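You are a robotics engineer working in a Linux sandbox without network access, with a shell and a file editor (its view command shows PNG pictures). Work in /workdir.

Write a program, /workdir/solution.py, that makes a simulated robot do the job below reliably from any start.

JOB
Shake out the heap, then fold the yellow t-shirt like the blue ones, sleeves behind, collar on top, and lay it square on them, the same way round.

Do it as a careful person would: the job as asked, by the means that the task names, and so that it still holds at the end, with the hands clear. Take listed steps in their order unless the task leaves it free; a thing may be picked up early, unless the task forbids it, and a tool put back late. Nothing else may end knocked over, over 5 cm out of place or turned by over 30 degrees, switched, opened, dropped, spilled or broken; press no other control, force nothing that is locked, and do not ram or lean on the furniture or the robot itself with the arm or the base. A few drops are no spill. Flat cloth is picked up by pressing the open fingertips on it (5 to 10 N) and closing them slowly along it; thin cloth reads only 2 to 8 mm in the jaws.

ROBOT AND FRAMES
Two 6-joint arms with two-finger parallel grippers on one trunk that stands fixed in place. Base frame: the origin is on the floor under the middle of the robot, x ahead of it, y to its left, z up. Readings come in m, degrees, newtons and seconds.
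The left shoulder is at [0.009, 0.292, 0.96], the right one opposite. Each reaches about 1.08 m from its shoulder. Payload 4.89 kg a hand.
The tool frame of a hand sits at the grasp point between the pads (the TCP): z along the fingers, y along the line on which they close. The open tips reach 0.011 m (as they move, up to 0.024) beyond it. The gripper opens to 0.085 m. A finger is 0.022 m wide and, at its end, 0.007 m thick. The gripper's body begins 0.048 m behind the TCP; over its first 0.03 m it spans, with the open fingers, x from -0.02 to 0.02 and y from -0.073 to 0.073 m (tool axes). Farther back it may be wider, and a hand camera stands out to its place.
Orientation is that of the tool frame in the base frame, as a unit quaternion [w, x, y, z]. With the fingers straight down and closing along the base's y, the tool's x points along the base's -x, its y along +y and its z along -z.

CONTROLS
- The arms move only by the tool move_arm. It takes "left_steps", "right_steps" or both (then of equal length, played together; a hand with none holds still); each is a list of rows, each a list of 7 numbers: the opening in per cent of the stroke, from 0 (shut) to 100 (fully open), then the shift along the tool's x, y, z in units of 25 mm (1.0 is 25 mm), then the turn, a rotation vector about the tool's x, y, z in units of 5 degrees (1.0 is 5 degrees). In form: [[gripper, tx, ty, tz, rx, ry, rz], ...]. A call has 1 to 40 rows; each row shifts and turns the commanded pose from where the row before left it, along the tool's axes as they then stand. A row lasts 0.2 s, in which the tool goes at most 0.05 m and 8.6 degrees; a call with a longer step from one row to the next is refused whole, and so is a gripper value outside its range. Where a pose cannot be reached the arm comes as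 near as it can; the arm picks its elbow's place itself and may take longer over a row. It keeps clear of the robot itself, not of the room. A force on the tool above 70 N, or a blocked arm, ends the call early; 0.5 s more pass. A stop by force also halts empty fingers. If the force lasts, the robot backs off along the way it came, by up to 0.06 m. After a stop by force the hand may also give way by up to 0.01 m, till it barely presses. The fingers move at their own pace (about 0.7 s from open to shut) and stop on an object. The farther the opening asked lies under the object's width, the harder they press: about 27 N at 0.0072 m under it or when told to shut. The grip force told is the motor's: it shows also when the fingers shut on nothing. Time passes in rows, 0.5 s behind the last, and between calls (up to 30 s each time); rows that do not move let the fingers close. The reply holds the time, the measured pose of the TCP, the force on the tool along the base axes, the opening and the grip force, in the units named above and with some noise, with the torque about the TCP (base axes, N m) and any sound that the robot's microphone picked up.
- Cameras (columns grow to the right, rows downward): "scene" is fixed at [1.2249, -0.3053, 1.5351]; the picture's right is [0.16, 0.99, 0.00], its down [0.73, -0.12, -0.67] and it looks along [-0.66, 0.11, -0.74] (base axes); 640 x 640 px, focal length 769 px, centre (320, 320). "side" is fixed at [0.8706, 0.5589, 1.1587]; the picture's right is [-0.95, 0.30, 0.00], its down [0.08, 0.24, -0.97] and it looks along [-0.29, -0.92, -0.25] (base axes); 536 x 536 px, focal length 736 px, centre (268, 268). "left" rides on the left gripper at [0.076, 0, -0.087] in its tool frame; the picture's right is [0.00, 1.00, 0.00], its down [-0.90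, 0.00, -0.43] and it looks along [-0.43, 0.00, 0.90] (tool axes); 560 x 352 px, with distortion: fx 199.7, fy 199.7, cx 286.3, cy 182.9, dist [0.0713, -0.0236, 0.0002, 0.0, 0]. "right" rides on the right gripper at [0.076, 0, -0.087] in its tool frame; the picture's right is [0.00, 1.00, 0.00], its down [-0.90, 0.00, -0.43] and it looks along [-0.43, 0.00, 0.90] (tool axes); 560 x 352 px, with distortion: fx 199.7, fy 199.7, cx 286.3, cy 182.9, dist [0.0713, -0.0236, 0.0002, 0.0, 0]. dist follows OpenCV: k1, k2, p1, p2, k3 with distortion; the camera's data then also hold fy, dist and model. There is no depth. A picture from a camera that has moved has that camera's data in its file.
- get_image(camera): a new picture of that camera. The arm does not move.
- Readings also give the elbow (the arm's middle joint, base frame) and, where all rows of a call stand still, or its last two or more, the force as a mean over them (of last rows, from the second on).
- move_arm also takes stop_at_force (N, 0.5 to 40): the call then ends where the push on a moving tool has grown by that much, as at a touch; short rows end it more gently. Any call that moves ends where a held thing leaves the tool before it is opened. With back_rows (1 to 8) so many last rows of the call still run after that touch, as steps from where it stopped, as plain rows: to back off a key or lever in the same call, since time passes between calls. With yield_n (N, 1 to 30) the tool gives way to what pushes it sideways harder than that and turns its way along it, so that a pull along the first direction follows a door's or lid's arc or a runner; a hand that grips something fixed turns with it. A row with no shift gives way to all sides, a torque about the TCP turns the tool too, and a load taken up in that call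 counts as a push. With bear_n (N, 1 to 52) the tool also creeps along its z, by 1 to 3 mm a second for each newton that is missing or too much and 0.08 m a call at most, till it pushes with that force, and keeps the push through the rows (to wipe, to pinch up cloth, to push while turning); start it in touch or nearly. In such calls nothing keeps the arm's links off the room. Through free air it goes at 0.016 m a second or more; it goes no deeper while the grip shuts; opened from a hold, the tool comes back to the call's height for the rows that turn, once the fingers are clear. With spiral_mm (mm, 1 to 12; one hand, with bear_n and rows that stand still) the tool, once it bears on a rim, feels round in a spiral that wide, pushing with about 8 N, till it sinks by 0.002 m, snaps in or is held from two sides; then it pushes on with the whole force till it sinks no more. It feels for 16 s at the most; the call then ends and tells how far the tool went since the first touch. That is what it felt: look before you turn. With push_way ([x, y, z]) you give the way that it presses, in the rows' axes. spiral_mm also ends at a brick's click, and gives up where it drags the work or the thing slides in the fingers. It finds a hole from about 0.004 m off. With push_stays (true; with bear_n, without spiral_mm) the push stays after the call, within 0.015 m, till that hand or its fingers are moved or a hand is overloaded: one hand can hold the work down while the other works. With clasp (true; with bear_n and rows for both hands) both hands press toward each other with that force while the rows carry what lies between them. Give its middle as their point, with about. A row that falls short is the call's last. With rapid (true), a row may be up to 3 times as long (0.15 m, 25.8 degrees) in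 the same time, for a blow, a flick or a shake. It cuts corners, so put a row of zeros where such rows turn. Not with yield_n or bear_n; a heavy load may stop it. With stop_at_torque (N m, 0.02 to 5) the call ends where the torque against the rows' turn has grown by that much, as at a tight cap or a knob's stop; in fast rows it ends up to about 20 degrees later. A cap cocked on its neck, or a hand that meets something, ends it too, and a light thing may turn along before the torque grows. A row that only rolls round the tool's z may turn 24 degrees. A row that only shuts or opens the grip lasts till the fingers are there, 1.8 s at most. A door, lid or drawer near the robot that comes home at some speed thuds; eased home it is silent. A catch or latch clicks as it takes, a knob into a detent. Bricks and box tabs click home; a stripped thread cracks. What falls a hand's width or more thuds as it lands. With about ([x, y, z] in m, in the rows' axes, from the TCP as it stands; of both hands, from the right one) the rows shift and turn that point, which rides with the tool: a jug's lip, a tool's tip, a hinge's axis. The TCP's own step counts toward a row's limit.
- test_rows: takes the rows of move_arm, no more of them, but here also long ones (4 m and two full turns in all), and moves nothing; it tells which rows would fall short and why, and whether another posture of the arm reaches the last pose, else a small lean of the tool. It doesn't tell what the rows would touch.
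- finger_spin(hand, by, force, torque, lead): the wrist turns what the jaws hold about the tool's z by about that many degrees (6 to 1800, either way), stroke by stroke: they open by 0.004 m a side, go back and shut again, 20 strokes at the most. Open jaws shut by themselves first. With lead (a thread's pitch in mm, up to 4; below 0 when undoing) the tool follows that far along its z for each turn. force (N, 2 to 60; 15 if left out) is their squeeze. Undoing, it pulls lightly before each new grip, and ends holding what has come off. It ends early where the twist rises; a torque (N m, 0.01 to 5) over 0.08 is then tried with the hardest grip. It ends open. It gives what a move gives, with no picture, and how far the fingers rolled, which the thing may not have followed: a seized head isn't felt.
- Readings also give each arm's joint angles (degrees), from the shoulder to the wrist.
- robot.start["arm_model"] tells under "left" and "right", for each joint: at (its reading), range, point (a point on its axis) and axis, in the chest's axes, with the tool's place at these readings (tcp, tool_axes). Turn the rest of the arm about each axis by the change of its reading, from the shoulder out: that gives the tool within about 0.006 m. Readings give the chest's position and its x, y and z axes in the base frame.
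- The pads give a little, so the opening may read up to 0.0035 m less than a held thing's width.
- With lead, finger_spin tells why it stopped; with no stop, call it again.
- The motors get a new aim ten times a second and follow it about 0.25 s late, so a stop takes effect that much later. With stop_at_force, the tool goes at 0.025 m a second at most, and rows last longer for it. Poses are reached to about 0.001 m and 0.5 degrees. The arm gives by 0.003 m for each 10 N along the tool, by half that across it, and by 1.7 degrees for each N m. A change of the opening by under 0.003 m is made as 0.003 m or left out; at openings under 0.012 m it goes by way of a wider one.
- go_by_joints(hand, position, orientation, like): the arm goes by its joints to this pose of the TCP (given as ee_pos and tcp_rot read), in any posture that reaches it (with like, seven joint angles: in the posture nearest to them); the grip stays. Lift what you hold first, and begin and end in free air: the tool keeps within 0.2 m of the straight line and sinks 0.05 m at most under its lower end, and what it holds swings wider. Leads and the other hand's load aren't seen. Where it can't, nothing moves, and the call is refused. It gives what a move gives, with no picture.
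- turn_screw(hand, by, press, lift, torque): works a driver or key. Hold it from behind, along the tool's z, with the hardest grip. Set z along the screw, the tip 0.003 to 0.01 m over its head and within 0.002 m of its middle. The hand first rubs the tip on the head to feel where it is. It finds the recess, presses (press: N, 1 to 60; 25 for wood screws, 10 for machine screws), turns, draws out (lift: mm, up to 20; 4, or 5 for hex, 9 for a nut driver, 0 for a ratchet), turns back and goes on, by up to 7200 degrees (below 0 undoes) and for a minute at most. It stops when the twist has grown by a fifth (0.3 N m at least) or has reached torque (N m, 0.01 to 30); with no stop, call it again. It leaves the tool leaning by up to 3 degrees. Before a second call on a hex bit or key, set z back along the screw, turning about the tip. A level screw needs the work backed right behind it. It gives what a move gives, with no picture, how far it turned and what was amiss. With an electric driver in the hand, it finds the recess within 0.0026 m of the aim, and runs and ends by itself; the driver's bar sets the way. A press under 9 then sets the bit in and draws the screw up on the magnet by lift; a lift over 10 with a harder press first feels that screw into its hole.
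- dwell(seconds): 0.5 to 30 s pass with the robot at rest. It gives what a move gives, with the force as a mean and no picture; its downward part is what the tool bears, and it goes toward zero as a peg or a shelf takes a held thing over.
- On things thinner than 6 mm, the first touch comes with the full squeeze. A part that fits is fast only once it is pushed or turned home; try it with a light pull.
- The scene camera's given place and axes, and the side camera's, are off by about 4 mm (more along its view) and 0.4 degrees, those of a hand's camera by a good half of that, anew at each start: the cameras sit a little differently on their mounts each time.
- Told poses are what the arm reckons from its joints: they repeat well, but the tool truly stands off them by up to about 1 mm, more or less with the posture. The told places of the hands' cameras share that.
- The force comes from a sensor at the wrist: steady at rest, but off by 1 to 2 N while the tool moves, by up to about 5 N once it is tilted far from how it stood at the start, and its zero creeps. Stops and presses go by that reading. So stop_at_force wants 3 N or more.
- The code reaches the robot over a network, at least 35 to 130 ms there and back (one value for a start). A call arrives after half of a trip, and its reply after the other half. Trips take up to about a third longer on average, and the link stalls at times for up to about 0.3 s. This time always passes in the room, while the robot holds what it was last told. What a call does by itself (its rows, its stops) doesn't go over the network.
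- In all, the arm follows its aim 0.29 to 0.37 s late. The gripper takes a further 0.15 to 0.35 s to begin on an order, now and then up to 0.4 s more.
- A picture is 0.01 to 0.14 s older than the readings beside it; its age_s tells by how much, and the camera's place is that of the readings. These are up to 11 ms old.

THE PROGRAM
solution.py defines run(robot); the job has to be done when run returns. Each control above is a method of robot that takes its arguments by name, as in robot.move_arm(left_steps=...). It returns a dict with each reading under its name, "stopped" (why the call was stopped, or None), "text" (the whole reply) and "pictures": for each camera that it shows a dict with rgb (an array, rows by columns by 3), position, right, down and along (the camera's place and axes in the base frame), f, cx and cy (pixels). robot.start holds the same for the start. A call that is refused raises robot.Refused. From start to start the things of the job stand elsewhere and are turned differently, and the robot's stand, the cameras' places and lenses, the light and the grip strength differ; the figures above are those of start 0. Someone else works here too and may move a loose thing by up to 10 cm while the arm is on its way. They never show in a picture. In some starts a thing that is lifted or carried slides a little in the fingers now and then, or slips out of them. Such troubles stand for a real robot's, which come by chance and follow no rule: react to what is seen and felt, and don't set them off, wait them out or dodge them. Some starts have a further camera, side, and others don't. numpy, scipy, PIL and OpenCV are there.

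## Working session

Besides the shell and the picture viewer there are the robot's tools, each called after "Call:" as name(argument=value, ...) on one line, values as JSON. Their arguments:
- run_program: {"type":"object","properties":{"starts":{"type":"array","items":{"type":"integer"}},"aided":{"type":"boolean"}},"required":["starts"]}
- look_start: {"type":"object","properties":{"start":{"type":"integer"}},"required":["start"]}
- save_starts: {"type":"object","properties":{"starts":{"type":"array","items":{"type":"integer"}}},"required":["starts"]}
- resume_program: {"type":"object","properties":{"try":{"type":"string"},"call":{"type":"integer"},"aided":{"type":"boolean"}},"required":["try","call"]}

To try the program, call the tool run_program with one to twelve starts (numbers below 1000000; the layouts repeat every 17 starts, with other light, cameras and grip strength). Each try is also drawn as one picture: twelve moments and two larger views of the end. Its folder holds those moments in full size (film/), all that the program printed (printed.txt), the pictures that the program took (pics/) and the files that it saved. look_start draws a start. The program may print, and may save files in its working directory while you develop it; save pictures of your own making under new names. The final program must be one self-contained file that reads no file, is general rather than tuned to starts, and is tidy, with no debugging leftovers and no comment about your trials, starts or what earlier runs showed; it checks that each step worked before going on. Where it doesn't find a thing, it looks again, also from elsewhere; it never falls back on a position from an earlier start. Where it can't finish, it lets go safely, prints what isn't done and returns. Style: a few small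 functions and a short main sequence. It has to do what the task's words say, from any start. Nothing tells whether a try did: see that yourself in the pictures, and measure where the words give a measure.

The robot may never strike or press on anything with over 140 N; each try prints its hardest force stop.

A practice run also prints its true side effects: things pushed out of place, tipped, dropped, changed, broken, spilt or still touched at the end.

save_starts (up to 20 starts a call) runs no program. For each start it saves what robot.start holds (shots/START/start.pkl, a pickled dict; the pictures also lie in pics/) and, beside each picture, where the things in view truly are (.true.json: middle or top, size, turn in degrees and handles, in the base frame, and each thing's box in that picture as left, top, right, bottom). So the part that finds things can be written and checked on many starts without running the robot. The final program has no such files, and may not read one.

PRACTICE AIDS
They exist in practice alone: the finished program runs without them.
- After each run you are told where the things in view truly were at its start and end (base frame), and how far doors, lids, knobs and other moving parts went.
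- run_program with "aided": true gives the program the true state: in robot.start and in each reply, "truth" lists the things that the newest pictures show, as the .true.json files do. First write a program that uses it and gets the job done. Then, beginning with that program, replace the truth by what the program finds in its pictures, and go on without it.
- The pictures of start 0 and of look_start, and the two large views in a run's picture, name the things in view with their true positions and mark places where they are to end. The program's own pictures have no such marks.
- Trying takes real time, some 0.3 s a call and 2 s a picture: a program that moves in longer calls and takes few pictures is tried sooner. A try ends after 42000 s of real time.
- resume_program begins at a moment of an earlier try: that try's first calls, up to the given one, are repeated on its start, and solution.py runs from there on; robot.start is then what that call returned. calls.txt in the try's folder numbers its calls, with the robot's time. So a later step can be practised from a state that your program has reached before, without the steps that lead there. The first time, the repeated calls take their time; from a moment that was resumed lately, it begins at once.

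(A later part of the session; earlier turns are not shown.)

```bash
cd /workdir/dev; cat build.sh; cat variants.py; cat devlog.py; wc -l core.py vision.py skills.py job.py; cat core.py vision.py
```

```text
cd /workdir/dev; cat core.py vision.py skills.py job.py devlog.py variants.py > ../solution.py
VARIANTS={**{k:dict(arc=(0.5,0.62)) for k in (9,13,12,14,6,4)}, **{k:dict(arc=(0.62,0.5)) for k in (16,2,3,10,8,15)}}
RESUME={}

# ---------------------------------------------------------------- DEV
import time as _time, json as _json
V = {}
_T0 = _time.time()
_LOG = []
def log(*a):
    _LOG.append(" ".join(str(x) for x in a))
    if V.get("echo"): print(_LOG[-1])
    else: open("log.txt", "w").write("\n".join(_LOG) + "\n")
def log_move(arms, n, hands):
    r = arms.reply
    extra = [l for l in r["text"].split("\n") if ("short" in l or "sound" in l or "heard" in l or "left the" in l)]
    log(f"[{_time.time()-_T0:5.0f}s {r['clock']:6.1f}] {n:2d}r", *(f"{h[0]}:{np.round(arms.measured(h)['at'],3).tolist()} y{arms.pose[h]['yaw']:.0f} l{np.round(arms.pose[h]['lean']).astype(int).tolist()} w{1000*r[h+'_width']:.1f} F{r[h+'_ft_force']}" for h in hands), r["stopped"] or "", *extra)
def log_picture(r, cam):
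    for t in r.get("truth", []):
        if "yellow" in t["name"]: log("   truth", cam, {k: v for k, v in t.items() if k not in ("name", "box", "corners")}); break
    else: log("   pic", cam)
def setup(robot):
    np.set_printoptions(precision=3, suppress=True)
    th = {}
    for t in robot.start.get("truth", []): th.setdefault(t["name"], t["centre"][:2])
    key = [v for k in ("small yellow t-shirt", "folded blue t-shirt") for v in th.get(k, (0, 0))]
    s = min(SIGN, key=lambda k: np.linalg.norm(np.array(SIGN[k]) - key)) if th else -1
    c = robot.start['clock']
    V.update(VARIANTS.get(s, {}) if c < 1 else RESUME[min(RESUME, key=lambda k: abs(k - c))])
    log("layout", s, V, key, SIGN.get(s))
SIGN = {0: [0.868, -0.247, 0.585, -0.151], 1: [0.815, 0.093, 0.577, 0.184], 2: [0.677, -0.077, 0.432, 0.054], 3: [0.758, -0.036, 0.497, 0.073], 4: [0.762, -0.004, 0.469, -0.022], 5: [0.799, 0.076, 0.503, 0.166], 6: [0.821, 0.125, 0.511, 0.086], 7: [0.693, -0.268, 0.383, -0.181], 8: [0.743, 0.08, 0.526, 0.113], 9: [0.676, -0.035, 0.381, 0.062], 10: [0.816, -0.246, 0.478, -0.235], 11: [0.779, 0.046, 0.499, -0.011], 12: [0.717, 0.096, 0.518, 0.242], 13: [0.762, 0.063, 0.444, -0.026], 14: [0.742, 0.004, 0.469, 0.05], 15: [0.859, -0.206, 0.5, -0.195], 16: [0.824, 0.18, 0.56, 0.264]}
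  248 core.py
  218 vision.py
  153 skills.py
  320 job.py
  939 total
"""Shake out the yellow t-shirt, fold it like the blue ones and lay it on them."""
import cv2
import numpy as np
from scipy.spatial.transform import Rotation

HANDS = ("left", "right")
SHOULDER = {"left": np.array([0.06, 0.42, 0.96]), "right": np.array([0.06, -0.42, 0.96])}
PARK = {"left": (0.45, 0.80, 1.10), "right": (0.45, -0.35, 1.10)}
UP = np.array([0.0, 0.0, 1.0])
STROKE = 0.085          # widest opening of the jaws
TIP = 0.024             # from the TCP to the ends of the shut fingers
TABLE = 0.739           # height of the table top
HAND_BALLS = np.array([(0, 0, -0.19, 0.048), (0, 0, -0.145, 0.047), (0, 0, -0.1, 0.042), (0, 0.038, -0.055, 0.024),
                       (0, -0.038, -0.055, 0.024), (0, 0, -0.02, 0.018), (0.081, 0, -0.098, 0.026)])
ROOM = np.full((28, 28), 0.02)      # gaps needed between the balls of the two arms; 2 are shoulder, 7 upper arm, the last 7 hand
ROOM[:9, :-7] = ROOM[:-7, :9] = 0.014
ROOM[8] = ROOM[:, 8] = 0.03
ROOM[:2, -7:] = ROOM[-7:, :2] = 0.04
LEANS = np.array([(a, b) for a in range(-60, 61, 6) for b in range(-60, 61, 6) if np.hypot(a, b) <= 60], float)


class Trouble(Exception):
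    """A step did not work out."""


class Missed(Trouble):
    """The cloth was not caught, or not kept; it is worth another look and another try."""


# ---------------------------------------------------------------- geometry

def unit(v):
    return v / np.maximum(np.linalg.norm(v, axis=-1, keepdims=True), 1e-9)


def heading(v):
    return np.degrees(np.arctan2(v[1], v[0]))


def toward(degrees):
    return np.stack([np.cos(np.radians(degrees)), np.sin(np.radians(degrees))], -1)


def left_of(v):
    return np.array([-v[1], v[0]])


def wrap(degrees, period=360.0):
    return (degrees + period / 2) % period - period / 2


def above(xy, height):
    return np.array([xy[0], xy[1], TABLE + height])


def tool_axes(yaw, lean):
    """Fingers down, turned by yaw, with their tips swung by lean (degrees toward x and y)."""
    yaw, lean = np.atleast_1d(yaw), np.atleast_2d(lean)
    turn = Rotation.from_rotvec(yaw[:, None] * UP, degrees=True)
    swing = Rotation.from_rotvec(np.c_[lean[:, 1], -lean[:, 0], 0 * lean[:, 0]], degrees=True)
    return (swing * turn).as_matrix() @ np.diag([-1.0, 1.0, -1.0])


def yaw_and_lean(axes):
    z = axes[:, 2]
    lean = unit(z[:2]) * np.degrees(np.arccos(np.clip(-z[2], -1, 1)))
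    return heading(-(tool_axes(0.0, lean)[0] @ np.diag([-1.0, 1.0, -1.0])).T @ axes[:, 0]), lean


# ---------------------------------------------------------------- arms

def arm_shape(hand, tip, yaw, lean):
    """Balls (x, y, z, radius) that enclose the arm in each given posture, and how far each is from the arm's limits."""
    axes = tool_axes(yaw, lean)
    side, base, z = (1 if hand == "left" else -1), SHOULDER[hand], axes[:, :, 2]
    tcp = tip - TIP * z
    wrist = tcp - 0.242 * z
    radius = np.linalg.norm((wrist - base)[:, :2], axis=1)
    swing = heading((wrist - base).T) + side * np.degrees(np.arcsin(np.minimum(1, 0.134 / radius)))
    inward = side * np.cross(np.c_[toward(swing), 0 * swing], UP)
    ahead = unit(side * np.cross(inward, z))
    knuckle = wrist - 0.1 * ahead
    fore = knuckle - 0.134 * inward
    span = np.linalg.norm(fore - base, axis=1, keepdims=True)
    way = (fore - base) / span
    along = np.minimum((span ** 2 + 0.425 ** 2 - 0.392 ** 2) / (2 * span), 0.425)
    elbow = base + along * way + np.sqrt(0.425 ** 2 - along ** 2) * side * np.cross(inward, way)
    links = [(base + 0.07 * inward, base + 0.15 * inward, 2, 0.065), (base + 0.138 * inward, elbow + 0.138 * inward, 7, 0.06),
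             (elbow, fore, 6, 0.05), (fore, knuckle, 3, 0.05), (1.4 * knuckle - 0.4 * wrist, wrist, 3, 0.05)]
    balls = [np.c_[a + t * (b - a), 0 * swing + size] for a, b, count, size in links for t in np.linspace(0, 1, count)]
    balls += [np.c_[tcp + axes @ ball[:3], 0 * swing + ball[3]] for ball in HAND_BALLS]
    roll = heading([-(axes[:, :, k] * ahead).sum(1) for k in (0, 1)])
    roll = yaw - swing + wrap(roll - yaw + swing)
    return np.stack(balls, 1), np.minimum.reduce([0.811 - span[:, 0], radius - 0.28, (170 - np.abs(roll)) / 500])


def clearance(balls, blocks):
    """How far the balls stay from the table and from blocks (middle, direction, half sizes, top)."""
    gap = balls[..., 2] - TABLE
    for middle, along, half, top in blocks.values():
        outside = np.maximum(np.abs((balls[..., :2] - middle) @ np.c_[along, left_of(along)]) - half, 0)
        gap = np.minimum(gap, np.hypot(np.linalg.norm(outside, axis=-1), np.maximum(balls[..., 2] - top, 0)))
    return (gap - balls[..., 3]).min(-1) - 0.004


def best_postures(options, blocks):
    """The cheapest pair of postures that the arms reach clear of each other, and by how much even that one misses.

    options[hand] holds arrays of equal length under at, yaw, lean and cost, and under end if the hand is to slide on."""
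    balls, miss = {}, {}
    for hand, option in options.items():
        shapes = [arm_shape(hand, option[key], option["yaw"], option["lean"]) for key in ("at", "end") if key in option]
        balls[hand] = shapes[0][0]
        miss[hand] = np.maximum(0, -np.min([np.minimum(slack, clearance(shape, blocks)) for shape, slack in shapes], 0))
    misses = miss["left"][:, None] + miss["right"]
    costs = options["left"]["cost"][:, None] + options["right"]["cost"] + 1e8 * misses
    best = (np.inf,)
    for chunk in np.split(np.argsort(costs, axis=None)[:4000], [1, 30, 200, 600, 1200, 2000, 3000]):
        if len(chunk) == 0 or costs.flat[chunk[0]] >= best[0]:
            break
        i, j = np.unravel_index(chunk, costs.shape)
        a, b = balls["left"][i][:, :, None], balls["right"][j][:, None]
        overlap = np.maximum(0, ROOM + a[..., 3] + b[..., 3] - np.linalg.norm(a[..., :3] - b[..., :3], axis=-1)).max((1, 2))
        best = min(best, *zip(costs[i, j] + 1e8 * overlap, misses[i, j] + overlap, i, j))
    return {h: {key: options[h][key][k] for key in ("at", "yaw", "lean")} for h, k in zip(HANDS, best[2:])}, best[1]


def lean_options(pose, others=LEANS[:0]):
    leans = np.vstack([pose["lean"], others])
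    count = len(leans)
    return dict(at=np.tile(pose["at"], (count, 1)), yaw=np.full(count, pose["yaw"]), lean=leans, cost=((leans - pose["lean"]) ** 2).sum(1))


def with_reachable_leans(poses, free, blocks):
    """The poses, with the hands named in free leaned as little off their wish as reach and clearance allow."""
    for others in (LEANS[:0], LEANS):
        found, miss = best_postures({h: lean_options(poses[h], others if h in free else LEANS[:0]) for h in HANDS}, blocks)
        if not miss:
            break
    if miss: log("   infeasible", round(miss, 4), {h: np.round(poses[h]["at"], 3) for h in HANDS})  # DEV
    if miss > 0.012:
        raise Trouble("the arms have no room for this move")
    return {hand: dict(poses[hand], lean=found[hand]["lean"]) for hand in HANDS}


def blend(a, b, t):
    return {h: {key: a[h][key] + t * (b[h][key] - a[h][key]) for key in a[h]} for h in HANDS}


def tcp_pose(pose):
    axes = tool_axes(pose["yaw"], pose["lean"])[0]
    return pose["at"] - TIP * axes[:, 2], axes


def row_between(a, b):
    (p, r), (q, s) = tcp_pose(a), tcp_pose(b)
    turn = Rotation.from_matrix(r.T @ s).as_rotvec(degrees=True)
    return [float(v) for v in (np.clip(100 * b["grip"] / STROKE, 0, 100), *(r.T @ (q - p) / 0.025), *(turn / 5))]


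def rows_needed(a, b, step, turn):
    rows = np.array([row_between(a[h], b[h]) for h in HANDS])
    most = max(np.linalg.norm(rows[:, 1:4], axis=1).max() * 0.025 / step, np.linalg.norm(rows[:, 4:], axis=1).max() * 5 / turn)
    return max(1, int(np.ceil(most)))


class Arms:
    """Both arms. A pose holds at (the fingertips' place), yaw, lean and grip (the opening)."""

    def __init__(self, robot):
        self.robot, self.reply = robot, robot.start
        self.blocks = {}                # what stands on the table, by name
        self.picked = {}                # the pose in which each hand last took cloth
        self.doubted = np.zeros(2)      # where the shirt lay when it last seemed to have been moved
        self.pose = {h: dict(self.measured(h), grip=min(STROKE, robot.start[h + "_width"])) for h in HANDS}

    def measured(self, hand):
        axes = Rotation.from_quat(np.roll(self.reply[hand + "_tcp_rot"], -1)).as_matrix()
        yaw, lean = yaw_and_lean(axes)
        return dict(at=self.reply[hand + "_ee_pos"] + TIP * axes[:, 2], yaw=yaw, lean=lean)

    def at(self, hand):
        return self.pose[hand]["at"].copy()

    def force(self, hand):
        return np.array(self.reply[hand + "_ft_force"])

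    def holds(self, hand):
        return self.pose[hand]["grip"] == 0 and 0.0008 < self.reply[hand + "_width"] < 0.03

    def choose(self, options):
        """The best of the options for the hands named there; the other hand counts as parked."""
        parked = {h: lean_options(dict(at=PARK[h], yaw=0.0, lean=np.zeros(2))) for h in HANDS}
        for hand, option in options.items():
            outward = heading((option["at"] - SHOULDER[hand]).T) + (10 if hand == "left" else -10)
            option["yaw"] = outward + wrap(option["yaw"] - outward)
        return best_postures({**parked, **options}, self.blocks)

    def plan(self, stops, scale):
        """The poses of both hands after each row."""
        path = [self.pose]
        for stop in stops:
            start, free = path[-1], [h for h in HANDS if h in stop and not stop.get("rigid")]
            goal = {h: dict(start[h], **{k: np.array(v, float) for k, v in stop.get(h, {}).items()}) for h in HANDS}
            goal = with_reachable_leans(goal, free, self.blocks)
            if not stop.get("ramp"):
                start = {h: dict(start[h], grip=goal[h]["grip"]) for h in HANDS}
            count = max(stop.get("rows", 1), rows_needed(start, goal, scale * stop.get("step", 0.046), scale * 7.8))
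            for k in range(1, count + 1):
                last, pose = path[-1], with_reachable_leans(blend(start, goal, k / count), free, self.blocks)
                parts = rows_needed(last, pose, scale * 0.049, scale * 8.4)
                path += [blend(last, pose, i / parts) for i in range(1, parts + 1)]
        return path

    def move(self, *stops, **options):
        """Go through the stops: each gives what changes for each hand, and perhaps rows, step, ramp or rigid."""
        path = self.plan(stops, 3 if options.get("rapid") else 1)
        hands = [h for h in HANDS if any(h in stop for stop in stops)]
        shut = [h for h in hands if self.pose[h]["grip"] == path[-1][h]["grip"] == 0]
        holding = shut if all(map(self.holds, shut)) else []
        most = 6 if "stop_at_force" in options else 12 if any(map(self.holds, HANDS)) else 40
        size = int(np.ceil((len(path) - 1) / np.ceil((len(path) - 1) / most)))
        for first in range(0, len(path) - 1, size):
            part = path[first:first + size + 1]
            rows = {h + "_steps": [row_between(a[h], b[h]) for a, b in zip(part, part[1:])] for h in hands}
            self.reply = self.robot.move_arm(**rows, **options)
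            self.pose, astray = dict(part[-1]), False
            for hand in hands:
                wanted, seen = self.pose[hand], self.measured(hand)
                miss = np.linalg.norm(seen["at"] - wanted["at"])
                if miss > 0.002 or "bear_n" in options:
                    self.pose[hand] = dict(wanted, at=seen["at"] - 0.0003 * self.force(hand) * ("bear_n" in options))
                if abs(wrap(seen["yaw"] - wanted["yaw"])) + np.linalg.norm(seen["lean"] - wanted["lean"]) > 2:
                    self.pose[hand] = dict(self.pose[hand], yaw=wanted["yaw"] + wrap(seen["yaw"] - wanted["yaw"]), lean=seen["lean"])
                astray |= miss > 0.025
            log_move(self, len(part) - 1, hands)  # DEV
            if not all(map(self.holds, holding)):
                raise Missed("the cloth slipped out of the fingers")
            if "stop_at_force" in options and self.reply["stopped"]:
                return
            if astray or self.reply["stopped"]:
                raise Trouble(self.reply["stopped"] or "an arm fell short of its goal")

    def picture(self, camera):
        reply = self.robot.get_image(camera=camera)
        log_picture(reply, camera)  # DEV
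        return dict(reply["pictures"][camera], opening=self.reply.get(camera + "_width", STROKE))


# ---------------------------------------------------------------- seeing

PILE_HEIGHT = 0.042
CELL = 0.002
CORNER = np.array([0.1, -0.7])
GRID = CORNER + CELL * np.moveaxis(np.mgrid[:500, :1050], 0, -1).astype(np.float32)


def cell_of(xy):
    index = np.rint((np.asarray(xy) - CORNER) / CELL).astype(int)
    return np.clip(index[..., 0], 0, GRID.shape[0] - 1), np.clip(index[..., 1], 0, GRID.shape[1] - 1)


def disc(radius):
    size = 2 * int(round(radius / CELL)) + 1
    return cv2.getStructuringElement(cv2.MORPH_ELLIPSE, (size, size))


def morph(mask, operation, radius):
    return cv2.morphologyEx(mask.astype(np.uint8), operation, disc(radius)) > 0


def from_above(picture, height):
    """The picture laid on the grid at that height over the table, and where the view is not hidden by the own fingers."""
    offset = np.dstack([GRID, np.full(GRID.shape[:2], TABLE + height)]) - picture["position"]
    x, y, z = (offset @ picture[axis] for axis in ("right", "down", "along"))
    x, y = x / np.maximum(z, 0.01), y / np.maximum(z, 0.01)
    r2 = np.minimum(x * x + y * y, 3.0)
    k1, k2, p1, p2, k3 = picture.get("dist", np.zeros(5))
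    gain = 1 + r2 * (k1 + r2 * (k2 + r2 * k3))
    u = picture["f"] * (x * gain + 2 * p1 * x * y + p2 * (r2 + 2 * x * x)) + picture["cx"]
    v = picture.get("fy", picture["f"]) * (y * gain + p1 * (r2 + 2 * y * y) + 2 * p2 * x * y) + picture["cy"]
    rows, columns = picture["rgb"].shape[:2]
    seen = (z > 0.01) & (u > 1) & (u < columns - 2) & (v > 1) & (v < rows - 2)
    if "dist" in picture:
        finger = picture.get("opening", STROKE) / 0.27
        seen &= (y < 0.11) | ((np.abs(x) < finger - 0.02) & (y < 0.65)) | ((np.abs(x) > finger + 0.24) & (y < 0.28))
    rgb = cv2.remap(picture["rgb"], u.astype(np.float32), v.astype(np.float32), cv2.INTER_LINEAR)
    return rgb.astype(np.float32), seen


def colours(rgb):
    """Masks of the yellow, red, green and blue cells."""
    r, g, b = np.moveaxis(rgb, -1, 0)
    top = rgb.max(-1) + 12
    return dict(yellow=((np.minimum(r, g) - b) / top > 0.2) & (r > 0.97 * g) & (g > 0.55 * r),
                red=((r - g) / top > 0.36) & ((r - b) / top > 0.4),
                green=((g - r) / top > 0.15) & ((g - b) / top > 0.2),
                blue=((b - r) / top > 0.38) & (g > r))


def pieces(mask, least):
    """The connected parts of at least that area, filled, the largest first."""
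    contours, _ = cv2.findContours(mask.astype(np.uint8), cv2.RETR_EXTERNAL, cv2.CHAIN_APPROX_NONE)
    contours = sorted((c for c in contours if cv2.contourArea(c) * CELL ** 2 > least), key=cv2.contourArea, reverse=True)
    return [cv2.drawContours(np.zeros(mask.shape, np.uint8), [c], 0, 1, -1) > 0 for c in contours]


def shirt_in(picture, height):
    """The cells that the shirt covers in this picture, those of its print, and the cells that the picture shows."""
    rgb, seen = from_above(picture, height)
    colour = {name: mask & seen for name, mask in colours(rgb).items()}
    cloth = morph(colour["yellow"] | colour["red"] | colour["green"], cv2.MORPH_CLOSE, 0.004)
    shirt = np.zeros_like(seen)
    for piece in pieces(cloth, 0.0005):
        if colour["yellow"][piece].mean() > 0.6 and colour["green"][piece].mean() < V.get("green", 0.16):
            shirt |= piece
    return shirt, shirt & colour["red"], seen


def agreed(masks, seens):
    """The cells that are set in every picture that shows them. High parts, which shift from view to view, drop out."""
    return np.any(masks, 0) & np.all([mask | ~seen for mask, seen in zip(masks, seens)], 0)


def footprint(pictures, height=0.003):
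    """The shirt: the cells it covers, its print's place if that shows, and whether it is all in view. None if there is no shirt."""
    shirts, prints, seens = zip(*(shirt_in(picture, height) for picture in pictures))
    found = pieces(agreed(shirts, seens), 0.008)
    if not found:
        return None
    red = GRID[np.any(prints, 0) & found[0]]
    return dict(mask=found[0], middle=GRID[found[0]].mean(0), prints=[red.mean(0)] if len(red) * CELL ** 2 > 0.0003 else [],
                whole=np.any(seens, 0)[morph(found[0], cv2.MORPH_DILATE, 0.004)].all(), height=height)


def has_moved(shirt, picture, place):
    """Whether cloth that lay near place is gone from this picture, or a flat shirt has spread beyond its outline."""
    mask, _, seen = shirt_in(picture, shirt["height"])
    changed = morph(shirt["mask"], cv2.MORPH_ERODE, 0.014) & ~mask
    if not shirt.get("heaped"):
        changed |= mask & ~morph(shirt["mask"], cv2.MORPH_DILATE, 0.024)
    near = np.linalg.norm(GRID - place, axis=-1) < (0.1 if shirt.get("heaped") else 0.06)
    log("   changed", (changed & near & seen).sum() * CELL ** 2, "seen", (near & seen).sum() / near.sum())  # DEV
    return (changed & near & morph(seen, cv2.MORPH_ERODE, 0.004)).sum() * CELL ** 2 > V.get("moved", 0.0008)


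def outline(mask):
    """Points one cell apart round the mask, counter-clockwise."""
    contour = max(cv2.findContours(mask.astype(np.uint8), cv2.RETR_EXTERNAL, cv2.CHAIN_APPROX_NONE)[0], key=len)
    points = CORNER + CELL * contour[:, 0, ::-1]
    if np.sum(points[:, 0] * np.roll(points[:, 1], -1) - points[:, 1] * np.roll(points[:, 0], -1)) < 0:
        points = points[::-1]
    points = sum(np.roll(points, k, 0) for k in (-1, 0, 1)) / 3
    run = np.r_[0, np.cumsum(np.linalg.norm(np.diff(points, axis=0), axis=1))]
    marks = np.arange(0, run[-1], CELL)
    return np.c_[np.interp(marks, run, points[:, 0]), np.interp(marks, run, points[:, 1])]


def corners_of(mask):
    """The outline's outer corners: place, direction into the cloth, and likeness (0 to 1) to a sewn right angle."""
    points = outline(mask)
    def edge(near, far):
        return unit(np.roll(points, -far, 0) - np.roll(points, -near, 0))
    def turning(near, far):
        return wrap(heading(edge(near, far).T) - heading(edge(-far, -near).T))
    wide, close = turning(3, 15), turning(1, 6)
    sharp = turning(0, 8)
    found = []
    for k in np.flatnonzero((sharp > 40) & np.all([sharp >= np.roll(sharp, s) for s in range(-8, 9)], 0)):
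        likeness = np.exp(-((wide[k] - 90) / 30) ** 2 - ((close[k] - 75) / 45) ** 2)
        found.append(dict(at=points[k], inward=unit(edge(3, 15)[k] - edge(-15, -3)[k]), likeness=likeness))
    return found


def cover(mask, origin, along, u, v):
    """The share of a rectangle (ranges u along the direction and v to its left) that the mask covers."""
    a, b = np.meshgrid(np.arange(*u, 0.004), np.arange(*v, 0.004))
    return mask[cell_of(origin + a[..., None] * along + b[..., None] * left_of(along))].mean()


def extent(mask, origin, way, band=0.011):
    """How far the mask reaches from origin along way, within band of that line."""
    cells = GRID[mask] - origin
    return np.max(cells[np.abs(cells @ left_of(way)) < band] @ way, initial=0) + CELL / 2


def middle_line(mask, origin, along, marks):
    """The line midway between the side edges at these distances from origin: its start, its direction, and the widths."""
    left, right = (np.array([extent(mask, origin + u * along, side * left_of(along)) for u in marks]) for side in (1, -1))
    slope, offset = np.polyfit(marks, (left - right) / 2, 1)
    return origin + offset * left_of(along), unit(along + slope * left_of(along)), left + right


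def straight_edge(mask, facing=0):
    """The longest straight edge that faces roughly in this direction: its middle, and the direction from it into the cloth."""
    points, ways = outline(mask), -toward(facing + np.arange(-55, 56))
    depth = points @ ways.T - (points @ ways.T).min(0)
    best = np.argmax(np.maximum(0, 0.02 - depth).sum(0))
    return points[depth[:, best] < 0.015].mean(0), ways[best]


def find_hem(shirt):
    """The hem's middle, left and right corner, the direction toward the collar and half the width, if the hem lies out straight."""
    mask, points = shirt["mask"], outline(shirt["mask"])
    for facing in (0, 180) if shirt["prints"] else (0,):
        middle, along = straight_edge(mask, facing)
        middle, _, widths = middle_line(mask, middle, along, (0.04, 0.06, 0.08))
        if np.abs(widths - 0.315).max() < 0.04 and cover(mask, middle, along, (0.015, 0.08), (-0.12, 0.12)) > 0.95 \
                and all((place - middle) @ along > 0.19 for place in shirt["prints"]):
            points = points[(points - middle) @ along < 0.06]
            corners = [points[np.argmax(points @ (side * left_of(along) - along))] for side in (-1, 1)]
            return dict(middle=middle, corners=sorted(corners, key=lambda corner: -corner[1]), along=along, half=widths.mean() / 2)
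    return None


def side_edge(mask, out, marks):
    """Where the side edge that faces out, fitted at these distances from the hem, meets the hem; and its direction."""
    middle, along = straight_edge(mask)
    out = np.sign(out @ left_of(along)) * left_of(along)
    slope, offset = np.polyfit(marks, [extent(mask, middle + u * along, out) for u in marks], 1)
    return middle + offset * out, unit(along + slope * out)


def rectangle_of(mask):
    """Middle, direction of the long side, length and width of the smallest rectangle round the mask."""
    middle, size, angle = cv2.minAreaRect(outline(mask).astype(np.float32))
    return np.array(middle), toward(angle if size[0] > size[1] else angle + 90), max(size) + CELL, min(size) + CELL


def box_of(mask, along):
    """Middle, length and width of the box round the mask that lies along this direction."""
    axes = np.c_[along, left_of(along)]
    low, high = np.percentile(GRID[mask] @ axes, [0.3, 99.7], axis=0)
    return dict(middle=axes @ (low + high) / 2, along=along, length=high[0] - low[0] + CELL, width=high[1] - low[1] + CELL)


def band_of(mask, way):
    """The box of a shirt with folded sides, which lies roughly along way; its side edges give the direction."""
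    marks = np.linspace(-0.32, 0.32, 9) * box_of(mask, way)["length"]
    _, along, widths = middle_line(mask, GRID[mask].mean(0), way, marks)
    return dict(box_of(mask, along), widths=widths)


def pile_in(pictures):
    """The pile's middle, direction toward its collar, length and width; None unless the pictures show all of it."""
    views, seens = zip(*(from_above(picture, PILE_HEIGHT) for picture in pictures))
    blue, seen = agreed([colours(rgb)["blue"] & seen for rgb, seen in zip(views, seens)], seens), np.any(seens, 0)
    for piece in pieces(morph(blue, cv2.MORPH_OPEN, 0.004), 0.025):
        middle, along, length, width = rectangle_of(piece)
        if length < 0.3 and piece.sum() * CELL ** 2 > 0.8 * length * width and seen[morph(piece, cv2.MORPH_DILATE, 0.004)].all():
            lines = np.hypot(*np.gradient(cv2.GaussianBlur(views[0].mean(-1), (0, 0), 1.2)))
            ends = [cover(lines, middle, s * along, (length / 2 - 0.07, length / 2 - 0.03), (-0.05, 0.05)) for s in (1, -1)]
            return dict(middle=middle, along=along if ends[0] > ends[1] else -along, length=length, width=width, outline=outline(piece)[::5])
    return None


def bluest(pictures, otherwise):
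    """The middle of the largest blue patch in the pictures."""
    views = [from_above(picture, PILE_HEIGHT) for picture in pictures]
    blue = pieces(np.any([colours(rgb)["blue"] & seen for rgb, seen in views], 0), 0.008)
    return GRID[blue[0]].mean(0) if blue else otherwise


def beside(pile, point):
    """How far the point lies outside the pile's outline."""
    return -cv2.pointPolygonTest(pile["outline"].astype(np.float32), tuple(map(float, point)), True)
```

```bash
cd /workdir/dev; cat skills.py
```

```text
# ---------------------------------------------------------------- what the hands do

UPRIGHT = dict(lean=(0, 0))


def view_options(hand, eye, target):
    """Postures that put the hand's camera at or near eye, with target in the free part of its picture."""
    options = []
    for short in (0.0, 0.04, 0.08, 0.14):
        place = eye + short * unit((SHOULDER[hand] - eye) * [1, 1, 0])
        aim = unit(target - place)
        for yaw in range(-180, 180, 30):
            lean = unit(aim[:2]) * np.degrees(np.arccos(-aim[2])) - 7 * toward(yaw)
            tip = place - tool_axes(yaw, lean)[0] @ [0.076, 0, -0.087 - TIP]
            options.append((tip, yaw, lean, abs(yaw) + 5000 * short))
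    return dict(zip(("at", "yaw", "lean", "cost"), map(np.array, zip(*options))))


def look(arms, target, **eyes):
    """Pictures of a place on the table from the given eyes, one for each hand named; the other hand parks."""
    poses, _ = arms.choose({hand: view_options(hand, eye, above(target, 0)) for hand, eye in eyes.items()})
    arms.move({hand: dict(pose, grip=STROKE) for hand, pose in poses.items()})
    return [arms.picture(hand) for hand in eyes]


def edge_spot(edge, inward, bite=0.026, height=0.002, play=0, tilt=0):
    """One finger is to stand still on the cloth, bite inside its edge; the other, lower by the tilt, sweeps the edge up to it."""
    return dict(at=edge + (bite - 0.002) * inward, way=inward, slide=bite / 2, play=play, tilt=tilt, height=height, opening=bite + 0.004)


def pinch_options(spot):
    """Postures from which the jaws shut on the spot as they slide along its way, give or take its play."""
    options = []
    for turn in np.arange(-spot["play"], spot["play"] + 1, 10):
        way = toward(heading(spot["way"]) + turn)
        start, end = above(spot["at"] - spot["slide"] * way, spot["height"]), above(spot["at"], spot["height"])
        for yaw in heading(way) + np.array([-90, 90]):
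            for lean in range(-45, 46, 5):
                swing = lean * toward(yaw)
                edge = np.append(np.sign(lean) * 0.009 * np.cos(np.radians(lean)) * toward(yaw), 0.0095 * abs(np.sin(np.radians(lean))))
                cost = (swing ** 2).sum() + 0.2 * turn ** 2 + (5 * abs(wrap(yaw - spot["yaw"])) if "yaw" in spot else 0.2 * abs(wrap(yaw)))
                options.append((start + edge, end + edge, wrap(yaw), swing + spot["tilt"] * way, cost))
    return dict(zip(("at", "end", "yaw", "lean", "cost"), map(np.array, zip(*options))))


def hover(arms, spots, height):
    """Bring the open fingers over the spots; gives the poses in which they will touch."""
    poses, miss = arms.choose({hand: pinch_options(spot) for hand, spot in spots.items()})
    if miss > 0.006:
        raise Trouble("the cloth lies out of reach")
    over = {hand: dict(poses[hand], at=poses[hand]["at"] + height * UP, grip=spot["opening"]) for hand, spot in spots.items()}
    idle = {hand: poses[hand] for hand in HANDS if hand not in spots and np.linalg.norm(arms.at(hand) - PARK[hand]) > 0.01}
    arms.move({**over, **idle})
    return {hand: poses[hand] for hand in spots}


def pinch(arms, shirt, spots):
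    """See that the shirt still lies as it lay, press the open fingertips on the spots and shut them slowly along it."""
    poses = hover(arms, spots, 0.14 if shirt.get("heaped") else 0.08)
    seen_again = np.linalg.norm(shirt["middle"] - arms.doubted) < 0.005
    if not seen_again and any([has_moved(shirt, arms.picture(hand), spot["at"]) for hand, spot in spots.items()]):
        arms.doubted = shirt["middle"]
        raise Missed("the shirt has been moved")
    arms.move({h: dict(p, at=p["at"] + 0.018 * UP) for h, p in poses.items()},
              dict({h: dict(at=p["at"] + 0.001 * UP) for h, p in poses.items()}, rows=2, rigid=True))
    lines = {h: toward(pose["yaw"] + 90) for h, pose in poses.items()}
    slides = {h: np.append(np.copysign(spots[h]["slide"], line @ spots[h]["way"]) * line, 0) for h, line in lines.items()}
    arms.move(dict({h: {} for h in poses}, rows=2, rigid=True),
              dict({h: dict(at=arms.at(h) + slides[h], grip=0.0) for h in poses}, rows=4, ramp=True, rigid=True), bear_n=V.get("press", 6))
    arms.picked.update(poses)
    if not all(arms.holds(hand) for hand in poses):
        release(arms, list(poses), opening=0.04)
        raise Missed("the fingers shut on nothing")


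def release(arms, hands, way=(0, 0), wipe=0.025, opening=0.018):
    """Open the fingers, stroke on along way so that the rear one lays the edge flat, and rise."""
    way = np.append(way, 0)
    arms.move(dict({h: dict(at=arms.at(h) + opening / 2 * way, grip=opening) for h in hands}, rows=3),
              dict({h: dict(at=arms.at(h) + (opening / 2 + wipe) * way) for h in hands}, rows=2),
              dict({h: dict(at=arms.at(h) + (opening / 2 + wipe) * way + 0.06 * UP) for h in hands}, rows=2))


def let_go(arms):
    """Put what is still held back where it was taken, open the fingers and raise them clear of the cloth."""
    shut = [h for h in HANDS if arms.pose[h]["grip"] == 0 and h in arms.picked]
    heights = {h: max(0.1, arms.at(h)[2] - TABLE) for h in HANDS}
    raised = {h: dict(at=above(arms.at(h), heights[h])) for h in HANDS}
    back = [{h: dict(arms.picked[h], at=above(arms.picked[h]["at"], height or heights[h])) for h in shut} for height in (None, 0.015)]
    for step in (lambda: arms.move(raised, *back), lambda: shut and release(arms, shut, opening=0.04)):
        try:
            step()
        except (Trouble, arms.robot.Refused):
            pass


def turn_over(arms, shirt, edge, target, way, height):
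    """Take the cloth by this point of its edge with the left hand and turn it over along way, onto the target."""
    pinch(arms, shirt, dict(left=edge_spot(edge, way)))
    start, lean = arms.at("left"), arms.pose["left"]["lean"]
    travel = above(target - 0.03 * way, height) - start
    arc = [(t, travel * (1 - np.cos(np.pi * t)) / 2 + (V.get("arc", (0.4, 0.4))[int(way[1] < 0)] if height > 0.015 else 0.4) * np.linalg.norm(travel) * np.sin(np.pi * t) * UP) for t in np.arange(1, 7) / 6]
    arms.move(*(dict(left=dict(at=start + shift, lean=(1 - t) * lean), step=0.035) for t, shift in arc))
    release(arms, ["left"], way)


def shifted(arms, shift, rise, **rest):
    """A stop for both hands, upright, this far from where they are."""
    return dict({h: dict(at=arms.at(h) + np.append(shift, rise), **UPRIGHT) for h in HANDS}, **rest)


def abreast(x, y, height, span, **rest):
    return {hand: dict(rest, at=above((x, y + side * span / 2), height)) for hand, side in zip(HANDS, (1, -1))}


def span_of(arms):
    return np.linalg.norm(arms.at("left") - arms.at("right"))


def stretch(arms, most):
    """Draw the hands apart till the cloth between them is just taut, or to this span."""
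    x, y, z = (arms.at("left") + arms.at("right")) / 2
    while span_of(arms) < most - 0.01:
        arms.move(dict(abreast(x, y, z - TABLE, most), step=0.01), stop_at_force=3)
        if arms.reply["stopped"] and arms.force("right")[1] - arms.force("left")[1] > 4:
            return span_of(arms) - 0.015
    return most


def between(arms):
    return (arms.at("left") + arms.at("right"))[:2] / 2


def farthest(arms, y, yaws):
    """How far ahead both hands get, abreast as they are and just over the table."""
    for x in np.arange(0.8, 0.5, -0.01):
        goal = abreast(x, y, 0.01, span_of(arms), lean=np.zeros(2))
        if not best_postures({h: lean_options(dict(goal[h], yaw=yaws[h]), LEANS[np.hypot(*LEANS.T) < 51]) for h in HANDS}, arms.blocks)[1]:
            break
    return x


def retried(step, arms, *arguments):
    """Do a step that begins with a look; after a miss, do it again."""
    for tries_left in (2, 1, 0):
        try:
            return step(arms, *arguments)
        except Missed as missed:
            log("missed", missed)  # DEV
            if not tries_left:
                raise
            let_go(arms)
```

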